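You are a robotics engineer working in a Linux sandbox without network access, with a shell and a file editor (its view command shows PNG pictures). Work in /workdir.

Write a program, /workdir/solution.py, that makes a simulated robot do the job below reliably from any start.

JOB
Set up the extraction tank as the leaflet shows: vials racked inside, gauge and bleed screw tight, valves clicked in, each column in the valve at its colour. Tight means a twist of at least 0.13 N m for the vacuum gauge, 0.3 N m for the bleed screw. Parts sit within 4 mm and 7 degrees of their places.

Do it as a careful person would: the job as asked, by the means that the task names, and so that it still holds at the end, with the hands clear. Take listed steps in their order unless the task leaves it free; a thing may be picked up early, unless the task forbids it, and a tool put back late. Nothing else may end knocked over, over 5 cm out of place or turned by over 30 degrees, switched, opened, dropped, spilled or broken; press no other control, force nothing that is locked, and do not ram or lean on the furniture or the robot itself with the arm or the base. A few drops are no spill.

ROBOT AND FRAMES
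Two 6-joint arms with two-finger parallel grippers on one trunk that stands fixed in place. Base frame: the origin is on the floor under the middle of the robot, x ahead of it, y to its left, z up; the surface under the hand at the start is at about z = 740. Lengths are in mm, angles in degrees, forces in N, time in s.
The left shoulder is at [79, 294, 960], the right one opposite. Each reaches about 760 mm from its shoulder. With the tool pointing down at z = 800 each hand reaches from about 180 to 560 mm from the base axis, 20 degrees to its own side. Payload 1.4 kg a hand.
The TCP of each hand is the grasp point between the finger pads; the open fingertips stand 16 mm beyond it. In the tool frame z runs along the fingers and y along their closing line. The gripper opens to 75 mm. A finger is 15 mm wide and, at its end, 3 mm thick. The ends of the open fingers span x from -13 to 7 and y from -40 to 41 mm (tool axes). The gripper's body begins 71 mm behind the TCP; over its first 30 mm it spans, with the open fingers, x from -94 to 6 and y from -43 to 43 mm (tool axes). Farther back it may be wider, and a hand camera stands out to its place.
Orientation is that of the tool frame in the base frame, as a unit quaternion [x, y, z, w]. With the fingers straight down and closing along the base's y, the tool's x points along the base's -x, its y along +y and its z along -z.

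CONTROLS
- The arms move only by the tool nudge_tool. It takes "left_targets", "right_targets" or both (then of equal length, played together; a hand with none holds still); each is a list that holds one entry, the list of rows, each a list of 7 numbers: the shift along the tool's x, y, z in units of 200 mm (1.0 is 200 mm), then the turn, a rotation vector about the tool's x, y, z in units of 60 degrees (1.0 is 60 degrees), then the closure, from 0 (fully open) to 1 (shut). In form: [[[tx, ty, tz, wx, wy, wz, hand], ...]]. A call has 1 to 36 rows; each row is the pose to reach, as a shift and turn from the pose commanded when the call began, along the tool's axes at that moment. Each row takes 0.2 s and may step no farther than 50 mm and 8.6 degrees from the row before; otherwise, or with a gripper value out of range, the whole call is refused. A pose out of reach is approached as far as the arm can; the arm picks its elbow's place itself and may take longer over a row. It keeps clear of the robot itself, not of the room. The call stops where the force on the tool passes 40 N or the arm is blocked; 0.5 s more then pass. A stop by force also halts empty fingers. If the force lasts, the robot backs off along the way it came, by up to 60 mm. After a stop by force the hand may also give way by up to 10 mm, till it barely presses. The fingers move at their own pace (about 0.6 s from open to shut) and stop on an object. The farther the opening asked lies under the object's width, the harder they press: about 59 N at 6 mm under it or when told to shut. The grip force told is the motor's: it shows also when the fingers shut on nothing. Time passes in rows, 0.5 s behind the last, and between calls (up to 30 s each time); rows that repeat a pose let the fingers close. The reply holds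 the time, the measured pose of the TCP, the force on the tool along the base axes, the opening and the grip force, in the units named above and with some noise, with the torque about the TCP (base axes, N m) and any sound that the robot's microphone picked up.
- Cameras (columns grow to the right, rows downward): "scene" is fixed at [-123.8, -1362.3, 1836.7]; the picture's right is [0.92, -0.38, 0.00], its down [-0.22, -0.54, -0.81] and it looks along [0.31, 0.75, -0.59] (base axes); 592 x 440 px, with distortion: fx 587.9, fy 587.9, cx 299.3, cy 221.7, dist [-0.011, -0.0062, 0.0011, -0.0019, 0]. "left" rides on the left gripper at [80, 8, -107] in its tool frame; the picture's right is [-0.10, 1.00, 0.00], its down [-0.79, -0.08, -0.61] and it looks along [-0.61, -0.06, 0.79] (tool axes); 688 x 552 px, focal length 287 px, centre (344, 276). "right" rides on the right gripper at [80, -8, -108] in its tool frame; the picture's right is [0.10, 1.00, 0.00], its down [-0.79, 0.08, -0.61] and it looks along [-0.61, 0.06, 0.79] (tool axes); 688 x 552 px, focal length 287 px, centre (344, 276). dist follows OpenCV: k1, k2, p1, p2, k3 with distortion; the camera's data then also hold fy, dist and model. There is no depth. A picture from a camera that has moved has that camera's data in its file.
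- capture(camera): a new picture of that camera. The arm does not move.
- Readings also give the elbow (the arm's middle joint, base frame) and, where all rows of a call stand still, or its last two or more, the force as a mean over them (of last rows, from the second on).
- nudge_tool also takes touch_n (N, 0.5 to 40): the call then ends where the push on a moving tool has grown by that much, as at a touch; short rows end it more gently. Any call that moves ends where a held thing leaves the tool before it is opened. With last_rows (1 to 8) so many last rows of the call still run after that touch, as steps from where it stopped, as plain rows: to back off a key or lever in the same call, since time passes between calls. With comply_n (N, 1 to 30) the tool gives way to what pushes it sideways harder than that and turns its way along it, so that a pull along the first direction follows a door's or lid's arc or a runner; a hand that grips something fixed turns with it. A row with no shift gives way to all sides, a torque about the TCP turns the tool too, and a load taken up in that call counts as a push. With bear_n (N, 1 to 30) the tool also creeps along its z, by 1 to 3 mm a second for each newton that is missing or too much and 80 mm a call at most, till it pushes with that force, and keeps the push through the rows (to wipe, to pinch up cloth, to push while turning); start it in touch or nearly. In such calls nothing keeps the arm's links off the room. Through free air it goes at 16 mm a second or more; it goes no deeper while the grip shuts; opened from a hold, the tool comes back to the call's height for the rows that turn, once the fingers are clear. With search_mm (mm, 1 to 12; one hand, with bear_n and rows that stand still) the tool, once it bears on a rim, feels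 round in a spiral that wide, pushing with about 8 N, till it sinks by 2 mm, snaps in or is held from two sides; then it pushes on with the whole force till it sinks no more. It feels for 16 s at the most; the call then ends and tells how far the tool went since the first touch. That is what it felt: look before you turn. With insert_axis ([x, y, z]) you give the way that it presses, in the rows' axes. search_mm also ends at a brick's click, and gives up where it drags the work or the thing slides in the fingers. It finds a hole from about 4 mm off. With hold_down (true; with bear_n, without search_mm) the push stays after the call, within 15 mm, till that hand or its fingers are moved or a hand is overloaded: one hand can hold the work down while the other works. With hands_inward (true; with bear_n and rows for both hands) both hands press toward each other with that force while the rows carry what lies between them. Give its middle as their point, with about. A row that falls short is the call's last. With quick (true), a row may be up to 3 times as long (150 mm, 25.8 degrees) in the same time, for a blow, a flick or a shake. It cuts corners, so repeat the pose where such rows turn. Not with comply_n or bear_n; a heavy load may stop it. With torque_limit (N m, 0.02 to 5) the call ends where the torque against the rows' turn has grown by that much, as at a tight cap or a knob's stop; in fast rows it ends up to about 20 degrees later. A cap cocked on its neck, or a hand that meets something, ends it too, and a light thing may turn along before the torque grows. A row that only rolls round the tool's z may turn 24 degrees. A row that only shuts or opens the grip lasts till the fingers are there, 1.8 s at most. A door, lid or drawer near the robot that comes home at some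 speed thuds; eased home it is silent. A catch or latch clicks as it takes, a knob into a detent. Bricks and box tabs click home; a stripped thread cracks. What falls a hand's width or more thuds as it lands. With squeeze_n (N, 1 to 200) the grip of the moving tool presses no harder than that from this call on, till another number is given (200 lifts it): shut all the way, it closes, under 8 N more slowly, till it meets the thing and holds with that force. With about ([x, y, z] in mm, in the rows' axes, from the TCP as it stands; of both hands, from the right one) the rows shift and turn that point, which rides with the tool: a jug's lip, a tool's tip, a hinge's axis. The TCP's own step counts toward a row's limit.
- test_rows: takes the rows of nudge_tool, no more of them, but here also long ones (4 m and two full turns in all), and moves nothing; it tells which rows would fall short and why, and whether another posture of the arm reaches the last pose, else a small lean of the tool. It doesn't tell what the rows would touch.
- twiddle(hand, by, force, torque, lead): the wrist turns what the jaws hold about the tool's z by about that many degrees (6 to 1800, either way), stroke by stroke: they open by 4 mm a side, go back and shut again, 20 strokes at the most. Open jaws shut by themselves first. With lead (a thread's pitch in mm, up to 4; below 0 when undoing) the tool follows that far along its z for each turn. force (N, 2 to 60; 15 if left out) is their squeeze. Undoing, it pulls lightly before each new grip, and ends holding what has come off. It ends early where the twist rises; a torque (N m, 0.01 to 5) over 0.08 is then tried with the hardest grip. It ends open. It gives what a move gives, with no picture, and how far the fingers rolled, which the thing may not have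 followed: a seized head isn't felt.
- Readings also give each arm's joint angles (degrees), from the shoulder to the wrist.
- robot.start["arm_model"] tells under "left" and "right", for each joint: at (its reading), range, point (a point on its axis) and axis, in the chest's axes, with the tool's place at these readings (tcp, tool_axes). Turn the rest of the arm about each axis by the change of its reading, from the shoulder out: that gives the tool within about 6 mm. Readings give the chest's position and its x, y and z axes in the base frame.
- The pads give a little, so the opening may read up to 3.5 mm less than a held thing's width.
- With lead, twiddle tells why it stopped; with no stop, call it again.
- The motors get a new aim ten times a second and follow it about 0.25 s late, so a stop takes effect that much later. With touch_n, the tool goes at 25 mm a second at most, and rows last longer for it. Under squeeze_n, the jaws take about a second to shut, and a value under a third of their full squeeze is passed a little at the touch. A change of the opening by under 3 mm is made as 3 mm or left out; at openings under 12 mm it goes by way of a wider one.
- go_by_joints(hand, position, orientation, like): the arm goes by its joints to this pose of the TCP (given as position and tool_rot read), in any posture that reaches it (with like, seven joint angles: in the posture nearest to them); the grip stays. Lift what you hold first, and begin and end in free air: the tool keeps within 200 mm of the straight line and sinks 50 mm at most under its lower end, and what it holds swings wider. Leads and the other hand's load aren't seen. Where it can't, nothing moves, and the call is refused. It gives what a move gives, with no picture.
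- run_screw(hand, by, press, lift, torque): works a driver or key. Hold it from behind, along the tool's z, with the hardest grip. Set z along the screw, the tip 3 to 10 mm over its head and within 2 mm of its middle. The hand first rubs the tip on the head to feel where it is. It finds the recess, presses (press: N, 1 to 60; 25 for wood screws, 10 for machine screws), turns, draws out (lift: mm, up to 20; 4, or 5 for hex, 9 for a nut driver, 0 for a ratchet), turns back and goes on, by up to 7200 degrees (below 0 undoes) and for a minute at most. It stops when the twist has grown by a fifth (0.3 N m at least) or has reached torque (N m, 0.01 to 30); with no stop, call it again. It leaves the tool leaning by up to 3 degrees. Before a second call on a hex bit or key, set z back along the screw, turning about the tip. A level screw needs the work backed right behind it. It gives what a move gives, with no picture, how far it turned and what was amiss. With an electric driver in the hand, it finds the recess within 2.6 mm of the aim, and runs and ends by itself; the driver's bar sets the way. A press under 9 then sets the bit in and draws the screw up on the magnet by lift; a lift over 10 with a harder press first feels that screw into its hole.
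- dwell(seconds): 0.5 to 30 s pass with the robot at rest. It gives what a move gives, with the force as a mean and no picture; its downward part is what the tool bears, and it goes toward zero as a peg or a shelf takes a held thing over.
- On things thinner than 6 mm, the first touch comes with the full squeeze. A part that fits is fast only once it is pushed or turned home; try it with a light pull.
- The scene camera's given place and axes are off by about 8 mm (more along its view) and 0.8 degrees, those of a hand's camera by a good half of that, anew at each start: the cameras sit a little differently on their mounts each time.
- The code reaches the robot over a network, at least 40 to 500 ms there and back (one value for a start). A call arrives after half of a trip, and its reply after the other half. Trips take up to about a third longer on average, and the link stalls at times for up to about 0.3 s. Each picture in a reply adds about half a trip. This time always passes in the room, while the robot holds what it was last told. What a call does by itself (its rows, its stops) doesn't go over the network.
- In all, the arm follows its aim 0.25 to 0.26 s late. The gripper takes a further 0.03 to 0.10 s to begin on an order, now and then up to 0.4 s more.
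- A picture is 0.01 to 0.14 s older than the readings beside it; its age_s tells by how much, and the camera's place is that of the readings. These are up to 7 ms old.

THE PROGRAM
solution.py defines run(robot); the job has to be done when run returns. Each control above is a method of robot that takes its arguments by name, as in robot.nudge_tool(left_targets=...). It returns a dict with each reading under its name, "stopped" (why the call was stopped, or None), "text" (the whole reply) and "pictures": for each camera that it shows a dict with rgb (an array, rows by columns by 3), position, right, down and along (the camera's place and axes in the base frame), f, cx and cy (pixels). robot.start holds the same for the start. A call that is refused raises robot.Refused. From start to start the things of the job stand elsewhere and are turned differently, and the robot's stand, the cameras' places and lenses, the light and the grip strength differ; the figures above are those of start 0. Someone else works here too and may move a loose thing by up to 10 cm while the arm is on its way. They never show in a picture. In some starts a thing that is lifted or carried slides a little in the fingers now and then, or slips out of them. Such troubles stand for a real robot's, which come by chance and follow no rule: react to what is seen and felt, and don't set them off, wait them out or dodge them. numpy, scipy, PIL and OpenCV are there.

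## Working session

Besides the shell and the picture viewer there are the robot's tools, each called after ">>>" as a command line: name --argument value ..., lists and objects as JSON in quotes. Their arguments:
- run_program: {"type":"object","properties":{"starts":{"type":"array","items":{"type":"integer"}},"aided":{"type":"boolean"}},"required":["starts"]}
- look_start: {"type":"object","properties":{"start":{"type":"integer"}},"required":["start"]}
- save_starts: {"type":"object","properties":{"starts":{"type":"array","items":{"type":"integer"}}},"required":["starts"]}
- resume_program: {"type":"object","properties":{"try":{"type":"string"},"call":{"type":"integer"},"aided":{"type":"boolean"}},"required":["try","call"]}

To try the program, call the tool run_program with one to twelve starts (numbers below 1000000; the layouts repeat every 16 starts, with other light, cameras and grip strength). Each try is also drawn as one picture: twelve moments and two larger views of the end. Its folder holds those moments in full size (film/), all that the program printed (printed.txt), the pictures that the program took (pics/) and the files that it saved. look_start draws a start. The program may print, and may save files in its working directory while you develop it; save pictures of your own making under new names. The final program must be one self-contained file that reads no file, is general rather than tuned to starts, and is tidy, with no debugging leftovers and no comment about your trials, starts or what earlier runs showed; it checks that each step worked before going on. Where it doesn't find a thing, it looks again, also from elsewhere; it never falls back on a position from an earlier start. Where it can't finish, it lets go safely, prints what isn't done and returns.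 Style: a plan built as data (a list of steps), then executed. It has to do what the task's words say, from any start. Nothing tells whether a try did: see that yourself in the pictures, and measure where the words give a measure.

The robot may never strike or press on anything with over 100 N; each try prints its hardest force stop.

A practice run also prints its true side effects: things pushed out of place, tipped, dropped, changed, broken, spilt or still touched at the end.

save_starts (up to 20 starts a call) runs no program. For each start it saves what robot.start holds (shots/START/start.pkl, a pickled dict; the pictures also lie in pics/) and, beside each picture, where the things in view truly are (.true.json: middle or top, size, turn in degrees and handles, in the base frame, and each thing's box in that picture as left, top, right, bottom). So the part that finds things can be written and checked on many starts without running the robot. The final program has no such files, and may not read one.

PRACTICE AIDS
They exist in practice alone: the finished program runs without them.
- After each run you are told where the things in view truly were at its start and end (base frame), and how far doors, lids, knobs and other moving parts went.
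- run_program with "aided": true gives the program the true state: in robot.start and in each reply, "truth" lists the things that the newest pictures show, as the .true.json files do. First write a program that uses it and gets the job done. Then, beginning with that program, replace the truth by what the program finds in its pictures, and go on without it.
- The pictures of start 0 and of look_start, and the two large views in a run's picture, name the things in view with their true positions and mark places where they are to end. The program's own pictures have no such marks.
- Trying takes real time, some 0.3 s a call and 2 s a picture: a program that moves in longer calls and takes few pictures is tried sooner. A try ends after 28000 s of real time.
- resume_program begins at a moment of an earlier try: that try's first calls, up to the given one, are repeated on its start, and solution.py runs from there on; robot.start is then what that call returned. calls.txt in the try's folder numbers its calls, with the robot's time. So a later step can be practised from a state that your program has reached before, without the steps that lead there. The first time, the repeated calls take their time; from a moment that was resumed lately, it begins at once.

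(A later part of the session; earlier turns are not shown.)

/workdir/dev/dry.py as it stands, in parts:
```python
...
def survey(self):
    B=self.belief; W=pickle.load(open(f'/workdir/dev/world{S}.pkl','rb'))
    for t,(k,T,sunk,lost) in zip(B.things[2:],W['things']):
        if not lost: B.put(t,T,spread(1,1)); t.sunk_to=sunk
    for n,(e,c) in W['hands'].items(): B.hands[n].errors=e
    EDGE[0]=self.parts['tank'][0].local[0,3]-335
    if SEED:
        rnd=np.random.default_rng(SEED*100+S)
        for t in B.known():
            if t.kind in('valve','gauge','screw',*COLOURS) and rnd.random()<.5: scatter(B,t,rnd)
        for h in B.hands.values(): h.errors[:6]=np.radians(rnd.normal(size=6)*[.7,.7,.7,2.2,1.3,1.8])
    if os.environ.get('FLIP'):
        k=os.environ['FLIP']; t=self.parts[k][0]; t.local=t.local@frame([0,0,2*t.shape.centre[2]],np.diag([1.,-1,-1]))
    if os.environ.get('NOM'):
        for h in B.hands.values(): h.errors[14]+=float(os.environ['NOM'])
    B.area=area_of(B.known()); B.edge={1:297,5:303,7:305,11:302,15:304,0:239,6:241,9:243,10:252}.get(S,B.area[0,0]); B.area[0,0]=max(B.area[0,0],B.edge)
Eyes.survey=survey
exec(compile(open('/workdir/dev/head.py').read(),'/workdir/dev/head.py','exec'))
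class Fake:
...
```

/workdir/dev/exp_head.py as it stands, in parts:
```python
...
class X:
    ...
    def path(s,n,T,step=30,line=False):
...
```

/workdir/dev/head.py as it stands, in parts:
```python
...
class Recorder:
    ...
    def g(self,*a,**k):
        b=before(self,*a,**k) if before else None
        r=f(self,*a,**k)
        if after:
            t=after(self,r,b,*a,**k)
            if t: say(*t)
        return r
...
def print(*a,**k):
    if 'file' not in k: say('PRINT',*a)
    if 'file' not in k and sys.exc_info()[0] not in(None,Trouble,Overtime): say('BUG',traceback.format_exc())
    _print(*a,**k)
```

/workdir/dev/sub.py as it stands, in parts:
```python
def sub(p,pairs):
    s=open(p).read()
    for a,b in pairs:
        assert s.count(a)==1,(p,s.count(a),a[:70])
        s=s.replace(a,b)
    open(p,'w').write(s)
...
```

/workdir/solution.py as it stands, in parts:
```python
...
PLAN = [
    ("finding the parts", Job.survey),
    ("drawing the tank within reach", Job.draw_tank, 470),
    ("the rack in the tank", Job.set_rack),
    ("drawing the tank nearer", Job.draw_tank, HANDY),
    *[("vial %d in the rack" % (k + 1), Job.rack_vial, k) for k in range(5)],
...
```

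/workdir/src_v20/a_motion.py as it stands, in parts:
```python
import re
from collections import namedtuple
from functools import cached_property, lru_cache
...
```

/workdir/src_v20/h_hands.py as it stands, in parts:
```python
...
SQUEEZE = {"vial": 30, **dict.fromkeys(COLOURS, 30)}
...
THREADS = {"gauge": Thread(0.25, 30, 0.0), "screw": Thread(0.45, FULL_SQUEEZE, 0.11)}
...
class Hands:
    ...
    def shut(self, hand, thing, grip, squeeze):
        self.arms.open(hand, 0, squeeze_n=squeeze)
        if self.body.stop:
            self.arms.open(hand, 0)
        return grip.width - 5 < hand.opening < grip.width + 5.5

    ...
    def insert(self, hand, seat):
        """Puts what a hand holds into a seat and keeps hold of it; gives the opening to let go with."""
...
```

```bash
cd /workdir; cat src/h_hands.py; grep -n "grip_force" src/*.py dev/*.py | head
```

```text
# ---------------------------------------------------------------- picking and placing

PATIENCE = 4000                                   # seconds after which no further move is begun
FULL_SQUEEZE = 200
SQUEEZE = {"vial": 30, **dict.fromkeys(COLOURS, 30)}
PUSHES = (12, 18, 24, 30, 36)
# Where to try a seat, ahead of its middle and beside it, one try after the other.
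PROBES = [(0, 0), (0, 0), (0, 0), (1, 0), (-1, 0), (0, 1), (0, -1)]
NUDGES = [(0, 0, 0), (1.5, 0, 0), (-1.5, 1.5, 0), (-1.5, -1.5, 0), (1.5, -1.5, 0)]      # to free a thing that binds in a hole
STEADY = 6.5                                      # a valve that rests no higher than this over its seat stands by itself

# torque is what to tighten to, with room to spare; drag is what shows that the thread has taken.
Thread = namedtuple("Thread", "torque squeeze drag")
THREADS = {"gauge": Thread(0.25, 30, 0.0), "screw": Thread(0.45, FULL_SQUEEZE, 0.11)}
LEAD = 1.5                                        # mm a turn


def downward(newtons):
    return np.array([0, 0, -newtons, 0, 0, 0.0])


def is_seated(thing, seat):
    return not thing.lost and thing.parent is seat.host and is_in(thing, seat)


class Hands:
    """Takes hold of things and puts them down, looking before and after."""

    def __init__(self, body, belief, arms, eyes):
        self.body, self.belief, self.arms, self.eyes = body, belief, arms, eyes

    def hover(self, hand, T, rise, opening=None):
        """Goes over a frame, drawn in toward the shoulder as far as the reach demands."""
        inward = unit((hand.chain.points[0] - T[:3, 3]) * [1, 1, 0])
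        for back in range(0, 80, 4):
            q = hand.solve(shifted(T, rise * UP + back * inward))
            if q is not None:
                return self.arms.travel(hand, q, opening)
        raise Trouble("the %s hand can't reach that far" % hand.name)

    def confirm(self, hand, thing):
        """Looks whether a thing is where it is believed to be, and finds it if it isn't."""
        before = thing.middle()
        if self.eyes.look(hand, thing).get(thing, 1) > (0.6 if thing.kind in COLOURS and thing.parent else 0.45):
            return norm(thing.middle() - before) < 7
        back = hand.q
        self.eyes.relocate(thing, hand)
        if norm(thing.middle() - before) > 4:
            return False
        self.arms.park(self.belief.other(hand))
        self.arms.travel(hand, back)
        return True

    def stance(self, hand, thing, grip, seat=None, near=None):
        """The best way to stand at a thing or at its seat; a little tighter than planned will do."""
        T, rise = (thing.pose(), lift_of(thing)) if seat is None else (seat_frame(seat), seat.depth + HOVER)
        room = Room(self.belief, hand, [thing], alone=True)
        for tight, higher in ((0, rise), (-3.5, rise - 8)):
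            stance = Stances(room, thing, T, higher, seat is None, tight).best(grip, near)
            if stance.frame is not None:
                return stance
        raise Trouble("there is no room for the hand at the %s" % thing.name)

    def straddle(self, hand, thing, grip):
        """Brings the open fingers round a thing; gives their stance, or None if it has been moved."""
        self.arms.park(self.belief.other(hand))
        stance = self.stance(hand, thing, grip)
        over = apply(thing.pose(), thing.shape.extremes)[:, 2].max() + 30 - stance.frame[2, 3]
        self.hover(hand, stance.frame, over + 16, stance.opening)
        if not self.confirm(hand, thing):
            return None
        stance = self.stance(hand, thing, grip, near=hand.q)
        if gap(hand.pose(), stance.frame)[1] > 20:
            self.hover(hand, stance.frame, over + 16)
        hand.drive.closure = 1 - stance.opening / FULL_OPENING
        above, side = shifted(stance.frame, (over - 6) * UP), stance.frame[:3, 1]
        slack = (stance.opening - grip.width) / 2
        for attempt in range(4):
            self.arms.follow(hand, self.arms.straight(hand, above))
            if abs((hand.pose() - above)[:3, 3] @ side) < 0.3 * slack + 0.3 * attempt and gap(hand.pose(), above)[0] < 6:
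                break
            self.arms.rise(hand, 14)
        for attempt in range(5):
            self.arms.follow(hand, self.arms.straight(hand, stance.frame, 8), slop=6)
            error = (hand.pose() - stance.frame)[:3, 3]
            beyond = hand.solve(shifted(stance.frame, -0.7 * error))
            if error[2] > 2 + 0.5 * attempt and beyond is not None and not self.body.stop:
                self.arms.follow(hand, [beyond], slop=0)                 # a joint may have stuck short of its aim
            stopped, error = self.body.stop, (hand.pose() - stance.frame)[:3, 3]
            if (abs(error @ side) < 0.4 * slack + 1 + 0.5 * attempt and abs(error @ cross(UP, side)) < 2.2 + 0.6 * attempt
                    and -3.5 - 0.5 * attempt < error[2] < 2 + 0.5 * attempt):
                return stance
            self.arms.follow(hand, self.arms.straight(hand, above))
            if stopped or attempt and error[2] > 6:
                break
        raise Trouble("the fingers don't get round the %s" % thing.name)

    def shut(self, hand, thing, grip, squeeze):
        self.arms.open(hand, 0, squeeze_n=squeeze)
        if self.body.stop:
            self.arms.open(hand, 0)
        return grip.width - 5 < hand.opening < grip.width + 5.5

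    def grasp(self, hand, thing, grip):
        """Takes hold of a thing; gives the hand's stance, or None if the thing has been moved."""
        stance = self.straddle(hand, thing, grip)
        if stance is None:
            return None
        if not self.shut(hand, thing, grip, SQUEEZE.get(thing.kind, FULL_SQUEEZE)):
            self.let_go(hand, stance.opening, 50)
            self.eyes.relocate(thing, hand)
            raise Trouble("the fingers have missed the %s" % thing.name)
        # The pads centre the thing and turn it square to them, unless they have caught a long one by its edges.
        nominal = inverse(grip.frame)
        seen = min((inverse(hand.pose()) @ T for T in alike(thing, thing.pose())), key=lambda T: gap(T, nominal)[1])
        slide = (apply(seen, apply(grip.frame, PADS)) - PADS) * [1, 0, 1]
        askew = thing.big and hand.opening > grip.width + 0.6
        local = twisted(nominal, np.r_[slide, turn_of(seen[:3, :3] @ nominal[:3, :3].T) * [askew, 1, askew]], np.array(PADS, float))
        hand.source = Seat(None, thing.pose(), 8)
        doubt = grip_doubt(0.8, 2) + (spread(1, 4) if askew else spread(0.2, 0.5))
        self.belief.put(thing, hand.pose() @ local, doubt, hand, apply(hand.pose(), PADS))
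        hand.held, hand.gripped = thing, hand.opening
        return stance

    def let_go(self, hand, opening, rise):
        """Eases off, opens and lifts the hand."""
        self.arms.relax(hand)
        self.arms.open(hand, opening)
        self.arms.rise(hand, rise)

    def release(self, hand, seat, opening):
        thing, T = hand.held, seat_frame(seat)
        top = max(apply(place, thing.shape.extremes)[:, 2].max() for place in (T, thing.pose()))
        if seat.host is None:
            thing.sunk_to = 0.0
            T = shifted(T, (thing.middle() - apply(T, thing.shape.centre)) * [1, 1, 0])
            self.belief.put(thing, T, resting_doubt(thing, 2.5))
        else:
            thing.sunk_to = T[2, 3] + seat.depth
            above = max(offset_from(thing, seat)[1], 0) * (seat.depth < 15)       # in a deep hole it slides to the bottom
            self.belief.put(thing, thing.pose() if thing.big else shifted(T, above * UP), seated_doubt(thing, 1.5), seat.host)
        hand.held = None
        self.let_go(hand, opening, top + 36 - hand.pose()[2, 3])

    def carry(self, hand, seat):
        """Brings what a hand holds over a seat; gives the thing's frame to be within it, and the opening to let go with."""
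        thing = hand.held
        for _ in range(3):
            stance = self.stance(hand, thing, Grip(inverse(thing.local), hand.opening, 0), seat)
            final = inverse(seat_frame(seat)) @ stance.frame @ thing.local
            rim = -np.inf if seat.host is None else apply(seat.host.root().pose(), seat.host.root().shape.extremes)[:, 2].max()
            self.hover(hand, stance.frame, max(seat.depth, rim - seat_frame(seat)[2, 3] - 3) + HOVER)
            if seat.host is None or self.confirm(hand, seat.host):
                return final, stance.opening
        raise Trouble("the %s doesn't stay in its place" % seat.host.name)

    def aim_at(self, hand, seat, final, height):
        """The tool's frame at which what it holds is at a height over a seat."""
        return shifted(seat_frame(seat) @ final @ inverse(hand.held.local), height * UP)

    def height(self, hand, seat):
        return offset_from(hand.held, seat)[1]

    def lower(self, hand, mm):
        """Goes straight down from where the hand is, till it lags; the soft joints give way to what it meets."""
        start = hand.pose()
        for down in np.linspace(0, mm, int(abs(mm) / 12.5) + 2)[1:]:
            self.arms.follow(hand, self.arms.straight(hand, shifted(start, -down * UP), 4), slop=0)
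            self.arms.check_hold(hand)
            if (start - hand.pose())[2, 3] < down - 6:
                return

    def sink(self, hand, seat, final):
        """Guides a held thing down a deep seat, a little at a time, till it is near the bottom or held up.

        A long thing is kept to its place by sight; a round one finds its own way, since it binds if it is pushed sideways."""
        big, nudge = hand.held.big, (0, 0, 0)
        nudges = iter(() if big else NUDGES)
        while (height := self.height(hand, seat)) > 14:
            step = min(20 if big else 11, height - 7)
            goal = self.aim_at(hand, seat, final, height - step) if big else shifted(hand.pose(), nudge - step * UP)
            self.arms.follow(hand, self.arms.straight(hand, goal, 6), slop=0)
            nudge = next(nudges, None) if self.height(hand, seat) > height - 0.35 * step else (0, 0, 0)
            if nudge is None:
                return
        self.lower(hand, self.height(hand, seat) + 3)

    def bear(self, hand, start, end):
        """Changes the force that a hand bears down with; says whether the arm has stood it."""
        ramp = np.r_[np.linspace(start, end, int(abs(end - start) / 4) + 2)[1:], end]
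        return self.arms.follow(hand, [hand.q] * len(ramp), [downward(force) for force in ramp], slop=0)

    def press(self, hand, pushes, strain=0.93):
        """Bears down on a held thing, ever harder, till it is heard to snap in; then eases off."""
        snaps, last = self.body.snaps, 0.0
        for newtons in np.unique(np.minimum(pushes, strain * hand.chain.strength(hand.q))):
            last = newtons * self.bear(hand, last, newtons)
            if not last or self.body.snaps > snaps:
                break
        self.bear(hand, last, 0)
        self.arms.check_hold(hand)

    def peck(self, hand, seat, final):
        """Lines a held thing up just over a seat's mouth and lowers it with a light push."""
        for attempt in range(5):
            mouth = self.aim_at(hand, seat, final, seat.depth + 4)
            high = shifted(mouth, 9 * UP)
            self.arms.follow(hand, self.arms.straight(hand, high) + self.arms.straight(hand, mouth, 4, high), slop=5)
            if offset_from(hand.held, seat)[0] < 0.7 + 0.2 * attempt + 0.8 * hand.held.big:
                break
        self.lower(hand, self.height(hand, seat) - max(seat.depth - 15, seat.slack - 7))
        if seat.depth > 15 and hand.held.big:
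            self.eyes.look(hand)
        for _ in range(3):
            beside, above, _ = offset_from(hand.held, seat)
            if seat.depth > 15 and above < seat.depth - 8 and beside < 4 + 3 * hand.held.big:
                self.sink(hand, seat, final)
            above = self.height(hand, seat)
            if above > seat.slack - 3:
                self.press(hand, [5])
            if not 8 < self.height(hand, seat) < above - 4:
                break
        if seat.lock == "snap" and self.height(hand, seat) < seat.slack + 1:
            self.press(hand, PUSHES[:1])
            if self.height(hand, seat) > STEADY - 0.4:
                self.press(hand, [16], 1.35)

    def has_entered(self, hand, seat, snaps, attempt):
        """Whether a held thing is far enough in its seat, by feel and by sight; it is made fast there if the grip allows."""
        thing, height = hand.held, self.height(hand, seat)
        enough = np.clip(seat.slack - 1.5 + 0.7 * attempt, seat.depth - 10, seat.depth - 2.8)
        if seat.lock == "snap":
            enough = STEADY + 0.2 * max(attempt, 1)
        if self.body.snaps == snaps and (height < seat.slack + 2 if seat.depth < 15 else seat.slack < height < enough):
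            self.eyes.look(hand)
        beside, above, lean = offset_from(thing, seat)
        in_line = not thing.big and beside < 7 and above > -5 and lean < 15
        entered = is_in(thing, seat) and seat.lock != "snap" or in_line and above < enough
        if seat.lock == "thread":
            entered = thing.fast = self.catches(hand, seat) if THREADS[thing.kind].drag else entered
        elif seat.lock == "snap":
            if in_line and above < max(enough, seat.slack - 0.6) and self.body.snaps == snaps and tilt_of(hand.pose()) < 32:
                self.press(hand, PUSHES[1:])
            thing.fast = self.body.snaps > snaps
        return entered or thing.fast

    def withdraw(self, hand, host, lift):
        """Lifts a held thing out of a host, if it has one; says whether it is out. A host that comes along is set down again."""
        self.arms.rise(hand, lift)
        self.arms.check_hold(hand)
        if host is None or hand.held.big or not self.eyes.has_come_along(hand, host):
            return True
        self.lower(hand, lift + 2)
        return False

    def insert(self, hand, seat):
        """Puts what a hand holds into a seat and keeps hold of it; gives the opening to let go with."""
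        thing, snaps = hand.held, self.body.snaps
        final, opening = self.carry(hand, seat)
        if seat.host is None:
            self.arms.follow(hand, self.arms.straight(hand, self.aim_at(hand, seat, final, 6), 6))
            self.lower(hand, self.height(hand, seat) + 3)
            return opening
        for attempt, (ahead, beside) in enumerate(PROBES):
            if attempt in (2, 5) or attempt == 0 and seat.depth < 15 and not thing.big:
                self.eyes.side_look(hand, apply(seat_frame(seat), seat.depth * UP))
            if thing.misses > 1:
                raise Trouble("the %s has shifted in the fingers" % thing.name)
            if gap(hand.pose(), self.aim_at(hand, seat, final, 0))[1] > 15:
                final, opening = self.carry(hand, seat)
            side = hand.pose()[:3, 1] @ seat.host.pose()[:3, :3] * [1, 1, 0]
            probe = (2.5 if thing.big else 1.3) * (ahead * cross(side, UP) + beside * side)
< truncated lines 274-303 >
...t + 3 * thing.failed.count((now.hand.name, id(grip)))
                options.append((cost - merit(now.hand, now.best(grip)), now.hand, grip))
        if not options:
            raise Trouble("no hand gets at the %s from above" % thing.name)
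        return min(options, key=lambda option: option[0])[1:]

    def click(self, hand, thing, grip, seat):
        """Takes hold of a thing that rests in its seat and presses it home; says whether it was there to be taken."""
        snaps, stance = self.body.snaps, self.grasp(hand, thing, grip)
        if stance is None:
            return False
        closing, axis = hand.pose()[:3, 1], hand.source.frame[:3, 2]
        lean = cross(unit(axis - (axis @ closing) * closing), UP)
        if norm(lean) > np.radians(4.5):
            self.arms.follow(hand, self.arms.straight(hand, twisted(hand.pose(), np.r_[0, 0, 0, 0.8 * lean], thing.pose()[:3, 3]), 4), slop=0)
        self.press(hand, PUSHES + (42,) * (len(thing.failed) > 0))
        self.release(hand, seat, stance.opening)
        thing.fast = self.body.snaps > snaps
        self.confirm(hand, thing)
        if not thing.fast:
            raise Trouble("the %s hasn't clicked in" % thing.name)
        return True

    def choose(self, thing, seat, keep_off, aside):
        """The hand, the grip and the seat of a thing's next transfer; small things that hem it in are moved first."""
        for _ in range(3):
            for tight in (0, -2.5):
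                plan = Planner(self.belief, thing, tight).plan(seat, keep_off, aside)
                if plan:
                    return plan[1:]
            near = [other for other in self.belief.known() if not other.big and other is not thing and other.parent is None]
            for other in sorted(near, key=lambda other: norm(other.middle() - thing.middle()))[:3]:
                plan = Planner(self.belief, other).plan(None, lambda places: np.linalg.norm(places - thing.middle()[:2], axis=1) < 130, True)
                if plan and norm(other.middle() - thing.middle()) < thing.shape.radius + 90:
                    self.transfer(plan[1], other, *plan[2:])
                    break
            else:
                break
        raise Trouble("no hand can bring the %s to its place" % thing.name)

    def move(self, thing, seat, keep_off=nowhere, aside=False):
        """Takes a thing one move nearer to a seat, or with aside to a stop; says whether that has gone as planned."""
        if self.body.clock > PATIENCE:
            raise Trouble("time has run out")
        clicking = not aside and seat.lock == "snap" and is_seated(thing, seat)
        if clicking:
            hand, grip = self.upright_grip(thing, seat, lambda hand, stance: min(hand.chain.strength(hand.solve(stance.frame)), 42) / 4)
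        else:
            hand, grip, seat = self.choose(thing, seat, keep_off, aside)
        try:
            return (self.click if clicking else self.transfer)(hand, thing, grip, seat)
        except Trouble as trouble:
            print("Trying again, since %s." % trouble)
            thing.failed.append((hand.name, id(grip)))
            self.recover()
            return False

    def bring(self, thing, seat):
        """Sees to it that a thing is in a seat."""
        thing.goal = seat
        for _ in range(10):
            self.eyes.review(thing)
            if thing.parent is seat.host and not thing.fast and not is_in(thing, seat):
                self.eyes.relocate(thing)
            if thing.fast or is_seated(thing, seat) and seat.lock != "snap":
                return
            self.move(thing, seat)
        raise Trouble("the %s couldn't be brought to its place" % thing.name)

    def put_aside(self, thing, keep_off, seat):
        """Gets a thing out of a zone, to where it is handy for a seat; says whether that has worked."""
        try:
            for _ in range(3):
                self.eyes.review(thing)
                if not keep_off(thing.middle()[None, :2])[0] or self.move(thing, seat, keep_off, True):
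                    return True
        except Trouble as trouble:
            print("Leaving the %s where it is, since %s." % (thing.name, trouble))
            self.recover()
        return False

    # ------------------------------------------------------------ after a mishap

    def recover(self):
        """Leaves both hands empty, with what they held put down safely."""
        for hand in self.belief.hands.values():
            if hand.held is not None:
                self.arms.relax(hand)
                try:
                    if hand.holds():
                        self.set_down(hand)
                except Trouble as trouble:
                    print("Letting go, since %s." % trouble)
            if hand.held is not None:
                self.abandon(hand)

    def set_down(self, hand):
        """Puts what a hand holds in the handiest free place; a thing that is fast stays where it is."""
        thing, stop = hand.held, hand.source
        if thing.fast:
            return self.release(hand, thing.goal, hand.opening + 14)
        self.arms.rise(hand, 30)
        self.eyes.look(hand)
        if not thing.big:
            planner, grip = Planner(self.belief, thing), Grip(inverse(thing.local), hand.opening, 0)
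            side, best = list(self.belief.hands.values()).index(hand), np.inf
            for extra, seat in planner.stops(nowhere, (90, 75, 105, 60, 120, 40, 20)):
                stances = planner.at(seat)[side]
                if extra + stances.bound(grip) < best and extra + stances.best(grip).cost < best:
                    best, stop = extra + stances.best(grip).cost, seat
        self.release(hand, stop, self.insert(hand, stop))
        self.confirm(hand, thing)

    def abandon(self, hand):
        """Lowers what a hand still holds onto whatever is under it and lets go; the thing has to be found anew."""
        thing, room = hand.held, Room(self.belief, hand, alone=True)
        if hand.holds():
            self.arms.rise(hand, -next((mm for mm in range(0, 300, 3) if room.distance(
                apply(shifted(thing.pose(), -mm * UP), thing.shape.cloud)) < 0), 0))
        hand.held = None
        self.belief.lose(thing)
        self.let_go(hand, min(hand.gripped + 16, FULL_OPENING), 40)

    # ------------------------------------------------------------ screwing

    def sweep(self, hand, thing, T, opening):
        """The widest range of turns about an upright thing that a hand has from a frame, as its two ends in degrees."""
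        room, ends = Room(self.belief, hand, [thing], alone=True), [0, 0]
        for k, step in enumerate((-5, 5)):
            while abs(ends[k]) < 220 and ends[1] - ends[0] < 300:
                S = turned(T, thing.middle(), ends[k] + step)
                q = hand.solve(S)
                if q is None or hand.leeway(q) < 5 or min(room.clearance(S, opening), room.arm_room(q, opening)) < 1:
                    break
                ends[k] += step
        return ends

    def swing(self, hand, T, centre, start, end, newtons=0.0, pace=7.0, **options):
        """Turns a hand from one angle to another about the upright through a point; says whether it got there."""
        path = [hand.solve(turned(T, centre, angle)) for angle in np.linspace(start, end, int(abs(end - start) / pace) + 2)[1:]]
        if any(q is None for q in path):
            raise Trouble("the %s hand can't turn that far" % hand.name)
        return self.arms.follow(hand, path, [downward(newtons)] * len(path), slop=0 if newtons else 5, **options)

    def catches(self, hand, seat):
        """Whether the thread of a held thing has taken: a little turn then meets some drag."""
        thing, T, drags = hand.held, hand.pose(), []
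        beside, above, _ = offset_from(thing, seat)
        if beside > 5 or above > seat.slack + 2:
            return False
        centre = thing.middle()
        angles = np.linspace(0, max(self.sweep(hand, thing, T, hand.opening)[0], -48), 5)
        for start, end in zip(angles, angles[1:]):
            self.swing(hand, T, centre, start, end, 5, 4)
            drags.append(hand.drive.torque[2])
        self.arms.check_hold(hand)
        return angles[-1] > -20 or np.mean(drags[1:]) > THREADS[thing.kind].drag

    def screw_down(self, thing, seat, torque):
        """Turns a thing stroke by stroke, till two strokes in a row have run up against a torque."""
        def merit(hand, stance):
            low, high = self.sweep(hand, thing, *stance[1:])
            return min(high - low, 220) / 50 - 10 * (high - low < 40) - abs(tilt_of(stance.frame) - 15) / 10

        hand, grip = self.upright_grip(thing, seat, merit)
        stance = self.straddle(hand, thing, grip)
        if stance is None:
            raise Trouble("the %s doesn't stay in its place" % thing.name)
        centre, height = thing.middle(), np.clip(offset_from(thing, seat)[1], 0, seat.slack)
        low, high = self.sweep(hand, thing, shifted(stance.frame, -height * UP), stance.opening)
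        angle = turns = stops = 0
        try:
            while stops < 2 and turns < seat.slack / LEAD + 2:
                T = shifted(stance.frame, -min(LEAD * turns + 1, height + 1) * UP)
                start = min(high, angle + 70) if stops else high
                self.swing(hand, T, centre, angle, start)
                if not self.shut(hand, thing, grip, THREADS[thing.kind].squeeze):
                    raise Trouble("the fingers have missed the %s" % thing.name)
                self.bear(hand, 0, 8)
                free = self.swing(hand, T, centre, start, low, 8, 3 if stops else 7, torque_limit=torque)
                stops = 0 if free and hand.drive.torque[2] < torque else stops + 1
                halfway = (low + start) / 2
                angle = halfway + np.degrees(angle_about(UP, turned(T, centre, halfway)[:3, 1], hand.pose()[:3, 1]))
                turns += max(start - angle, 20) / 360
                self.arms.relax(hand)
                self.arms.open(hand, stance.opening)
        finally:
            self.let_go(hand, stance.opening, 45)
            thing.local = shifted(thing.local, -min(LEAD * turns, height) * UP)
            self.belief.loosen(thing, spread([0.3, 0.3, 3], 0.3), thing.middle())
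        return hand

    def tighten(self, thing, seat):
        """Screws a thing tight, and looks whether it has come all the way down."""
        for share in (1, 1.2, 1.4):
            self.eyes.relocate(thing, self.screw_down(thing, seat, share * THREADS[thing.kind].torque))
            if thing.parent is not seat.host:
                break
            if offset_from(thing, seat)[1] < 2.2:
                return
        raise Trouble("the %s doesn't get tight" % thing.name)

    # ------------------------------------------------------------ the tank

    def wall_grip(self, hand, T, pitch):
        """The tool's frame that pinches the end wall on a hand's side, for a frame of the tank."""
        left = T[:3, 0] * np.sign(T[1, 0])
        return tool(T[:3, 3] + hand.side * 126.5 * left + 83 * UP, heading(left) - 90, pitch) @ frame([8, 0, -7])

    def wall_pitches(self, *frames):
        """The hands that reach their end walls at some frames of the tank, each with the least pitch that it needs."""
        pitches = {}
        for hand, pitch in product(self.belief.hands.values(), range(65, 10, -5)):
            postures = [hand.solve(shifted(self.wall_grip(hand, T, pitch), z * UP)) for T in frames for z in (0, 45)]
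            if all(q is not None and hand.leeway(q) > 5 for q in postures):
                pitches[hand] = pitch
        return pitches

    def draw(self, tank, goal):
        """Slides the tank over the bench with both hands; a hand that alone reaches it pushes it lengthwise toward the other."""
        pitches = self.wall_pitches(tank.pose(), goal)
        hands = list(pitches)
        if not hands:
            raise Trouble("the tank is out of reach")
        if len(hands) == 1:
            goal = tank.pose() @ frame([-50 * hands[0].side * np.sign(tank.pose()[1, 0]), 0, 0])
        for hand in self.belief.hands.values():
            self.arms.park(hand)
        for hand in hands:
            self.hover(hand, self.wall_grip(hand, tank.pose(), pitches[hand]), 45, 26)
            if not self.confirm(hand, tank):
                return
        for hand in hands:
            for z in (26, 0):
                self.arms.follow(hand, self.arms.straight(hand, shifted(self.wall_grip(hand, tank.pose(), pitches[hand]), z * UP), 8))
        for hand in hands:
            self.arms.open(hand, 0, squeeze_n=FULL_SQUEEZE)
        pull = 14.0
        for _ in range(4 * all(2 < hand.opening < 11 for hand in hands)):
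            start, before = tank.pose(), [hand.pose() for hand in hands]
            if norm((goal - start)[:2, 3]) < 5:
                break
            shares = np.linspace(0, 1, int(gap(start, goal)[0] / 5) + 3)[1:]
            paths = {hand.name: [hand.solve(blend(start, goal, s) @ inverse(start) @ T) for s in shares] for hand, T in zip(hands, before)}
            if any(q is None for path in paths.values() for q in path):
                break
            wrench = np.r_[pull / len(hands) * unit((goal - start)[:3, 3]), 0, 0, 0]
            self.body.follow(paths, {name: [wrench] * len(shares) for name in paths}, slop=0)
            self.arms.sync()
            old, new = (np.array([apply(T, PADS) for T in frames]) for frames in (before, [hand.pose() for hand in hands]))
            moved = np.r_[(new - old).mean(0) * [1, 1, 0], angle_about(UP, old[-1] - old[0], new[-1] - new[0]) * UP]
            tank.local = twisted(tank.local, moved, old.mean(0))
            self.belief.loosen(tank, resting_doubt(tank, 2.5), tank.middle())
            pull += 3
        self.body.follow({hand.name: [hand.q] * 2 for hand in hands}, slop=0)
        for hand in hands:
            self.arms.open(hand, 26)
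        for hand in hands:
            self.arms.rise(hand, 45)
        for hand in hands:
            self.confirm(hand, tank)
src/a_motion.py:185:        self.grip_force = reply[name + "_grip_force"]
dev/base1.py:25:        say(tag,s.n,p,'err',a-p,np.degrees(rvec(b@R.T)),'F',r[s.n+'_contact_force'],r[s.n+'_ft_torque'],'op',r[s.n+'_opening'],r[s.n+'_grip_force'],'stop',r['stopped'],'t',r['clock'],round(time.time()-t,2),[l for l in r['text'].split('\n') if not l.startswith(('left','right','chest','clock'))] or '')
dev/exp_head.py:30:        say('grip',{n:(s.b.drives[n].opening,s.b.drives[n].grip_force) for n in w})
dev/head.py:81:trace(Hands,'grasp',lambda s,r,b,h,t,g,*a,**k:r and ['  grasp %.1f/%.1f %.0fN'%(h.opening,g.width,h.drive.grip_force)])
dev/head.py:91:trace(Hands,'swing',lambda s,r,b,h,T,c,a0,a1,n=0,*a,**k:n and ['   swing %.0f..%.0f'%(a0,a1),r,'at %.0f'%np.degrees(angle_about(UP,T[:3,1],h.pose()[:3,1])),'ft %.2f'%h.drive.torque[2],'err',(h.pose()-turned(T,c,a1))[:3,3],'o %.1f %.0fN'%(h.opening,h.drive.grip_force)])
```

```bash
cd /workdir; grep -n "shut" dev/head.py src/*.py | head; cat > /tmp/p.py <<'E'
import sys; sys.path.insert(0,'/workdir/dev')
from sub import sub
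sub('/workdir/src/a_motion.py',[('import re\nfrom collections','''"""Sets up the extraction tank: rack and vials, lid, gauge and bleed screw, valves, columns.

PLAN, at the end, lists the steps. The parts are found by fitting their shapes to the cameras' pictures. Each move
looks before and after, and what has been shifted or has slipped is looked for and taken again. Lengths are in mm.
"""
import re
from collections'''),('        self.grip_force = reply[name + "_grip_force"]\n','')])
sub('/workdir/src/h_hands.py',[('def shut(self, hand, thing, grip, squeeze)','def shut(self, hand, grip, squeeze)'),
('self.shut(hand, thing, grip, SQUEEZE','self.shut(hand, grip, SQUEEZE'),('self.shut(hand, thing, grip, THREADS','self.shut(hand, grip, THREADS')])
sub('/workdir/dev/head.py',[("['  grasp %.1f/%.1f %.0fN'%(h.opening,g.width,h.drive.grip_force)]","['  grasp %.1f/%.1f'%(h.opening,g.width)]"),("'o %.1f %.0fN'%(h.opening,h.drive.grip_force)","'o %.1f'%h.opening")])
E
python /tmp/p.py; grep -n "grip_force" dev/head.py dev/dry.py; dev/build.sh; python /tmp/unused.py | head -3; python -c "
import importlib.util as u; s=u.spec_from_file_location('s','solution.py'); m=u.module_from_spec(s); s.loader.exec_module(m); print(len(m.PLAN))"; grep -n "open(\|pickle\|import " solution.py | head -20; cp -r src src_v21; cp solution.py old/final_v21.py
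```

```text
src/h_hands.py:99:    def shut(self, hand, thing, grip, squeeze):
src/h_hands.py:110:        if not self.shut(hand, thing, grip, SQUEEZE.get(thing.kind, FULL_SQUEEZE)):
src/h_hands.py:479:                if not self.shut(hand, thing, grip, THREADS[thing.kind].squeeze):
2904 solution.py
['run', '__init__', '__call__', '_']
142
1000 """Fits the outline of a hand's own open fingers, which tells how its camera is mounted."""
24
6:import re
7:from collections import namedtuple
8:from functools import cached_property, lru_cache
9:from itertools import product
11:import cv2
12:import numpy as np
13:from scipy.spatial.transform import Rotation
1425:    def open(self, hand, mm, **options):
2245:        self.arms.open(hand, 0, squeeze_n=squeeze)
2247:            self.arms.open(hand, 0)
2274:        self.arms.open(hand, opening)
2633:                self.arms.open(hand, stance.opening)
2684:            self.arms.open(hand, 0, squeeze_n=FULL_SQUEEZE)
2704:            self.arms.open(hand, 26)
```

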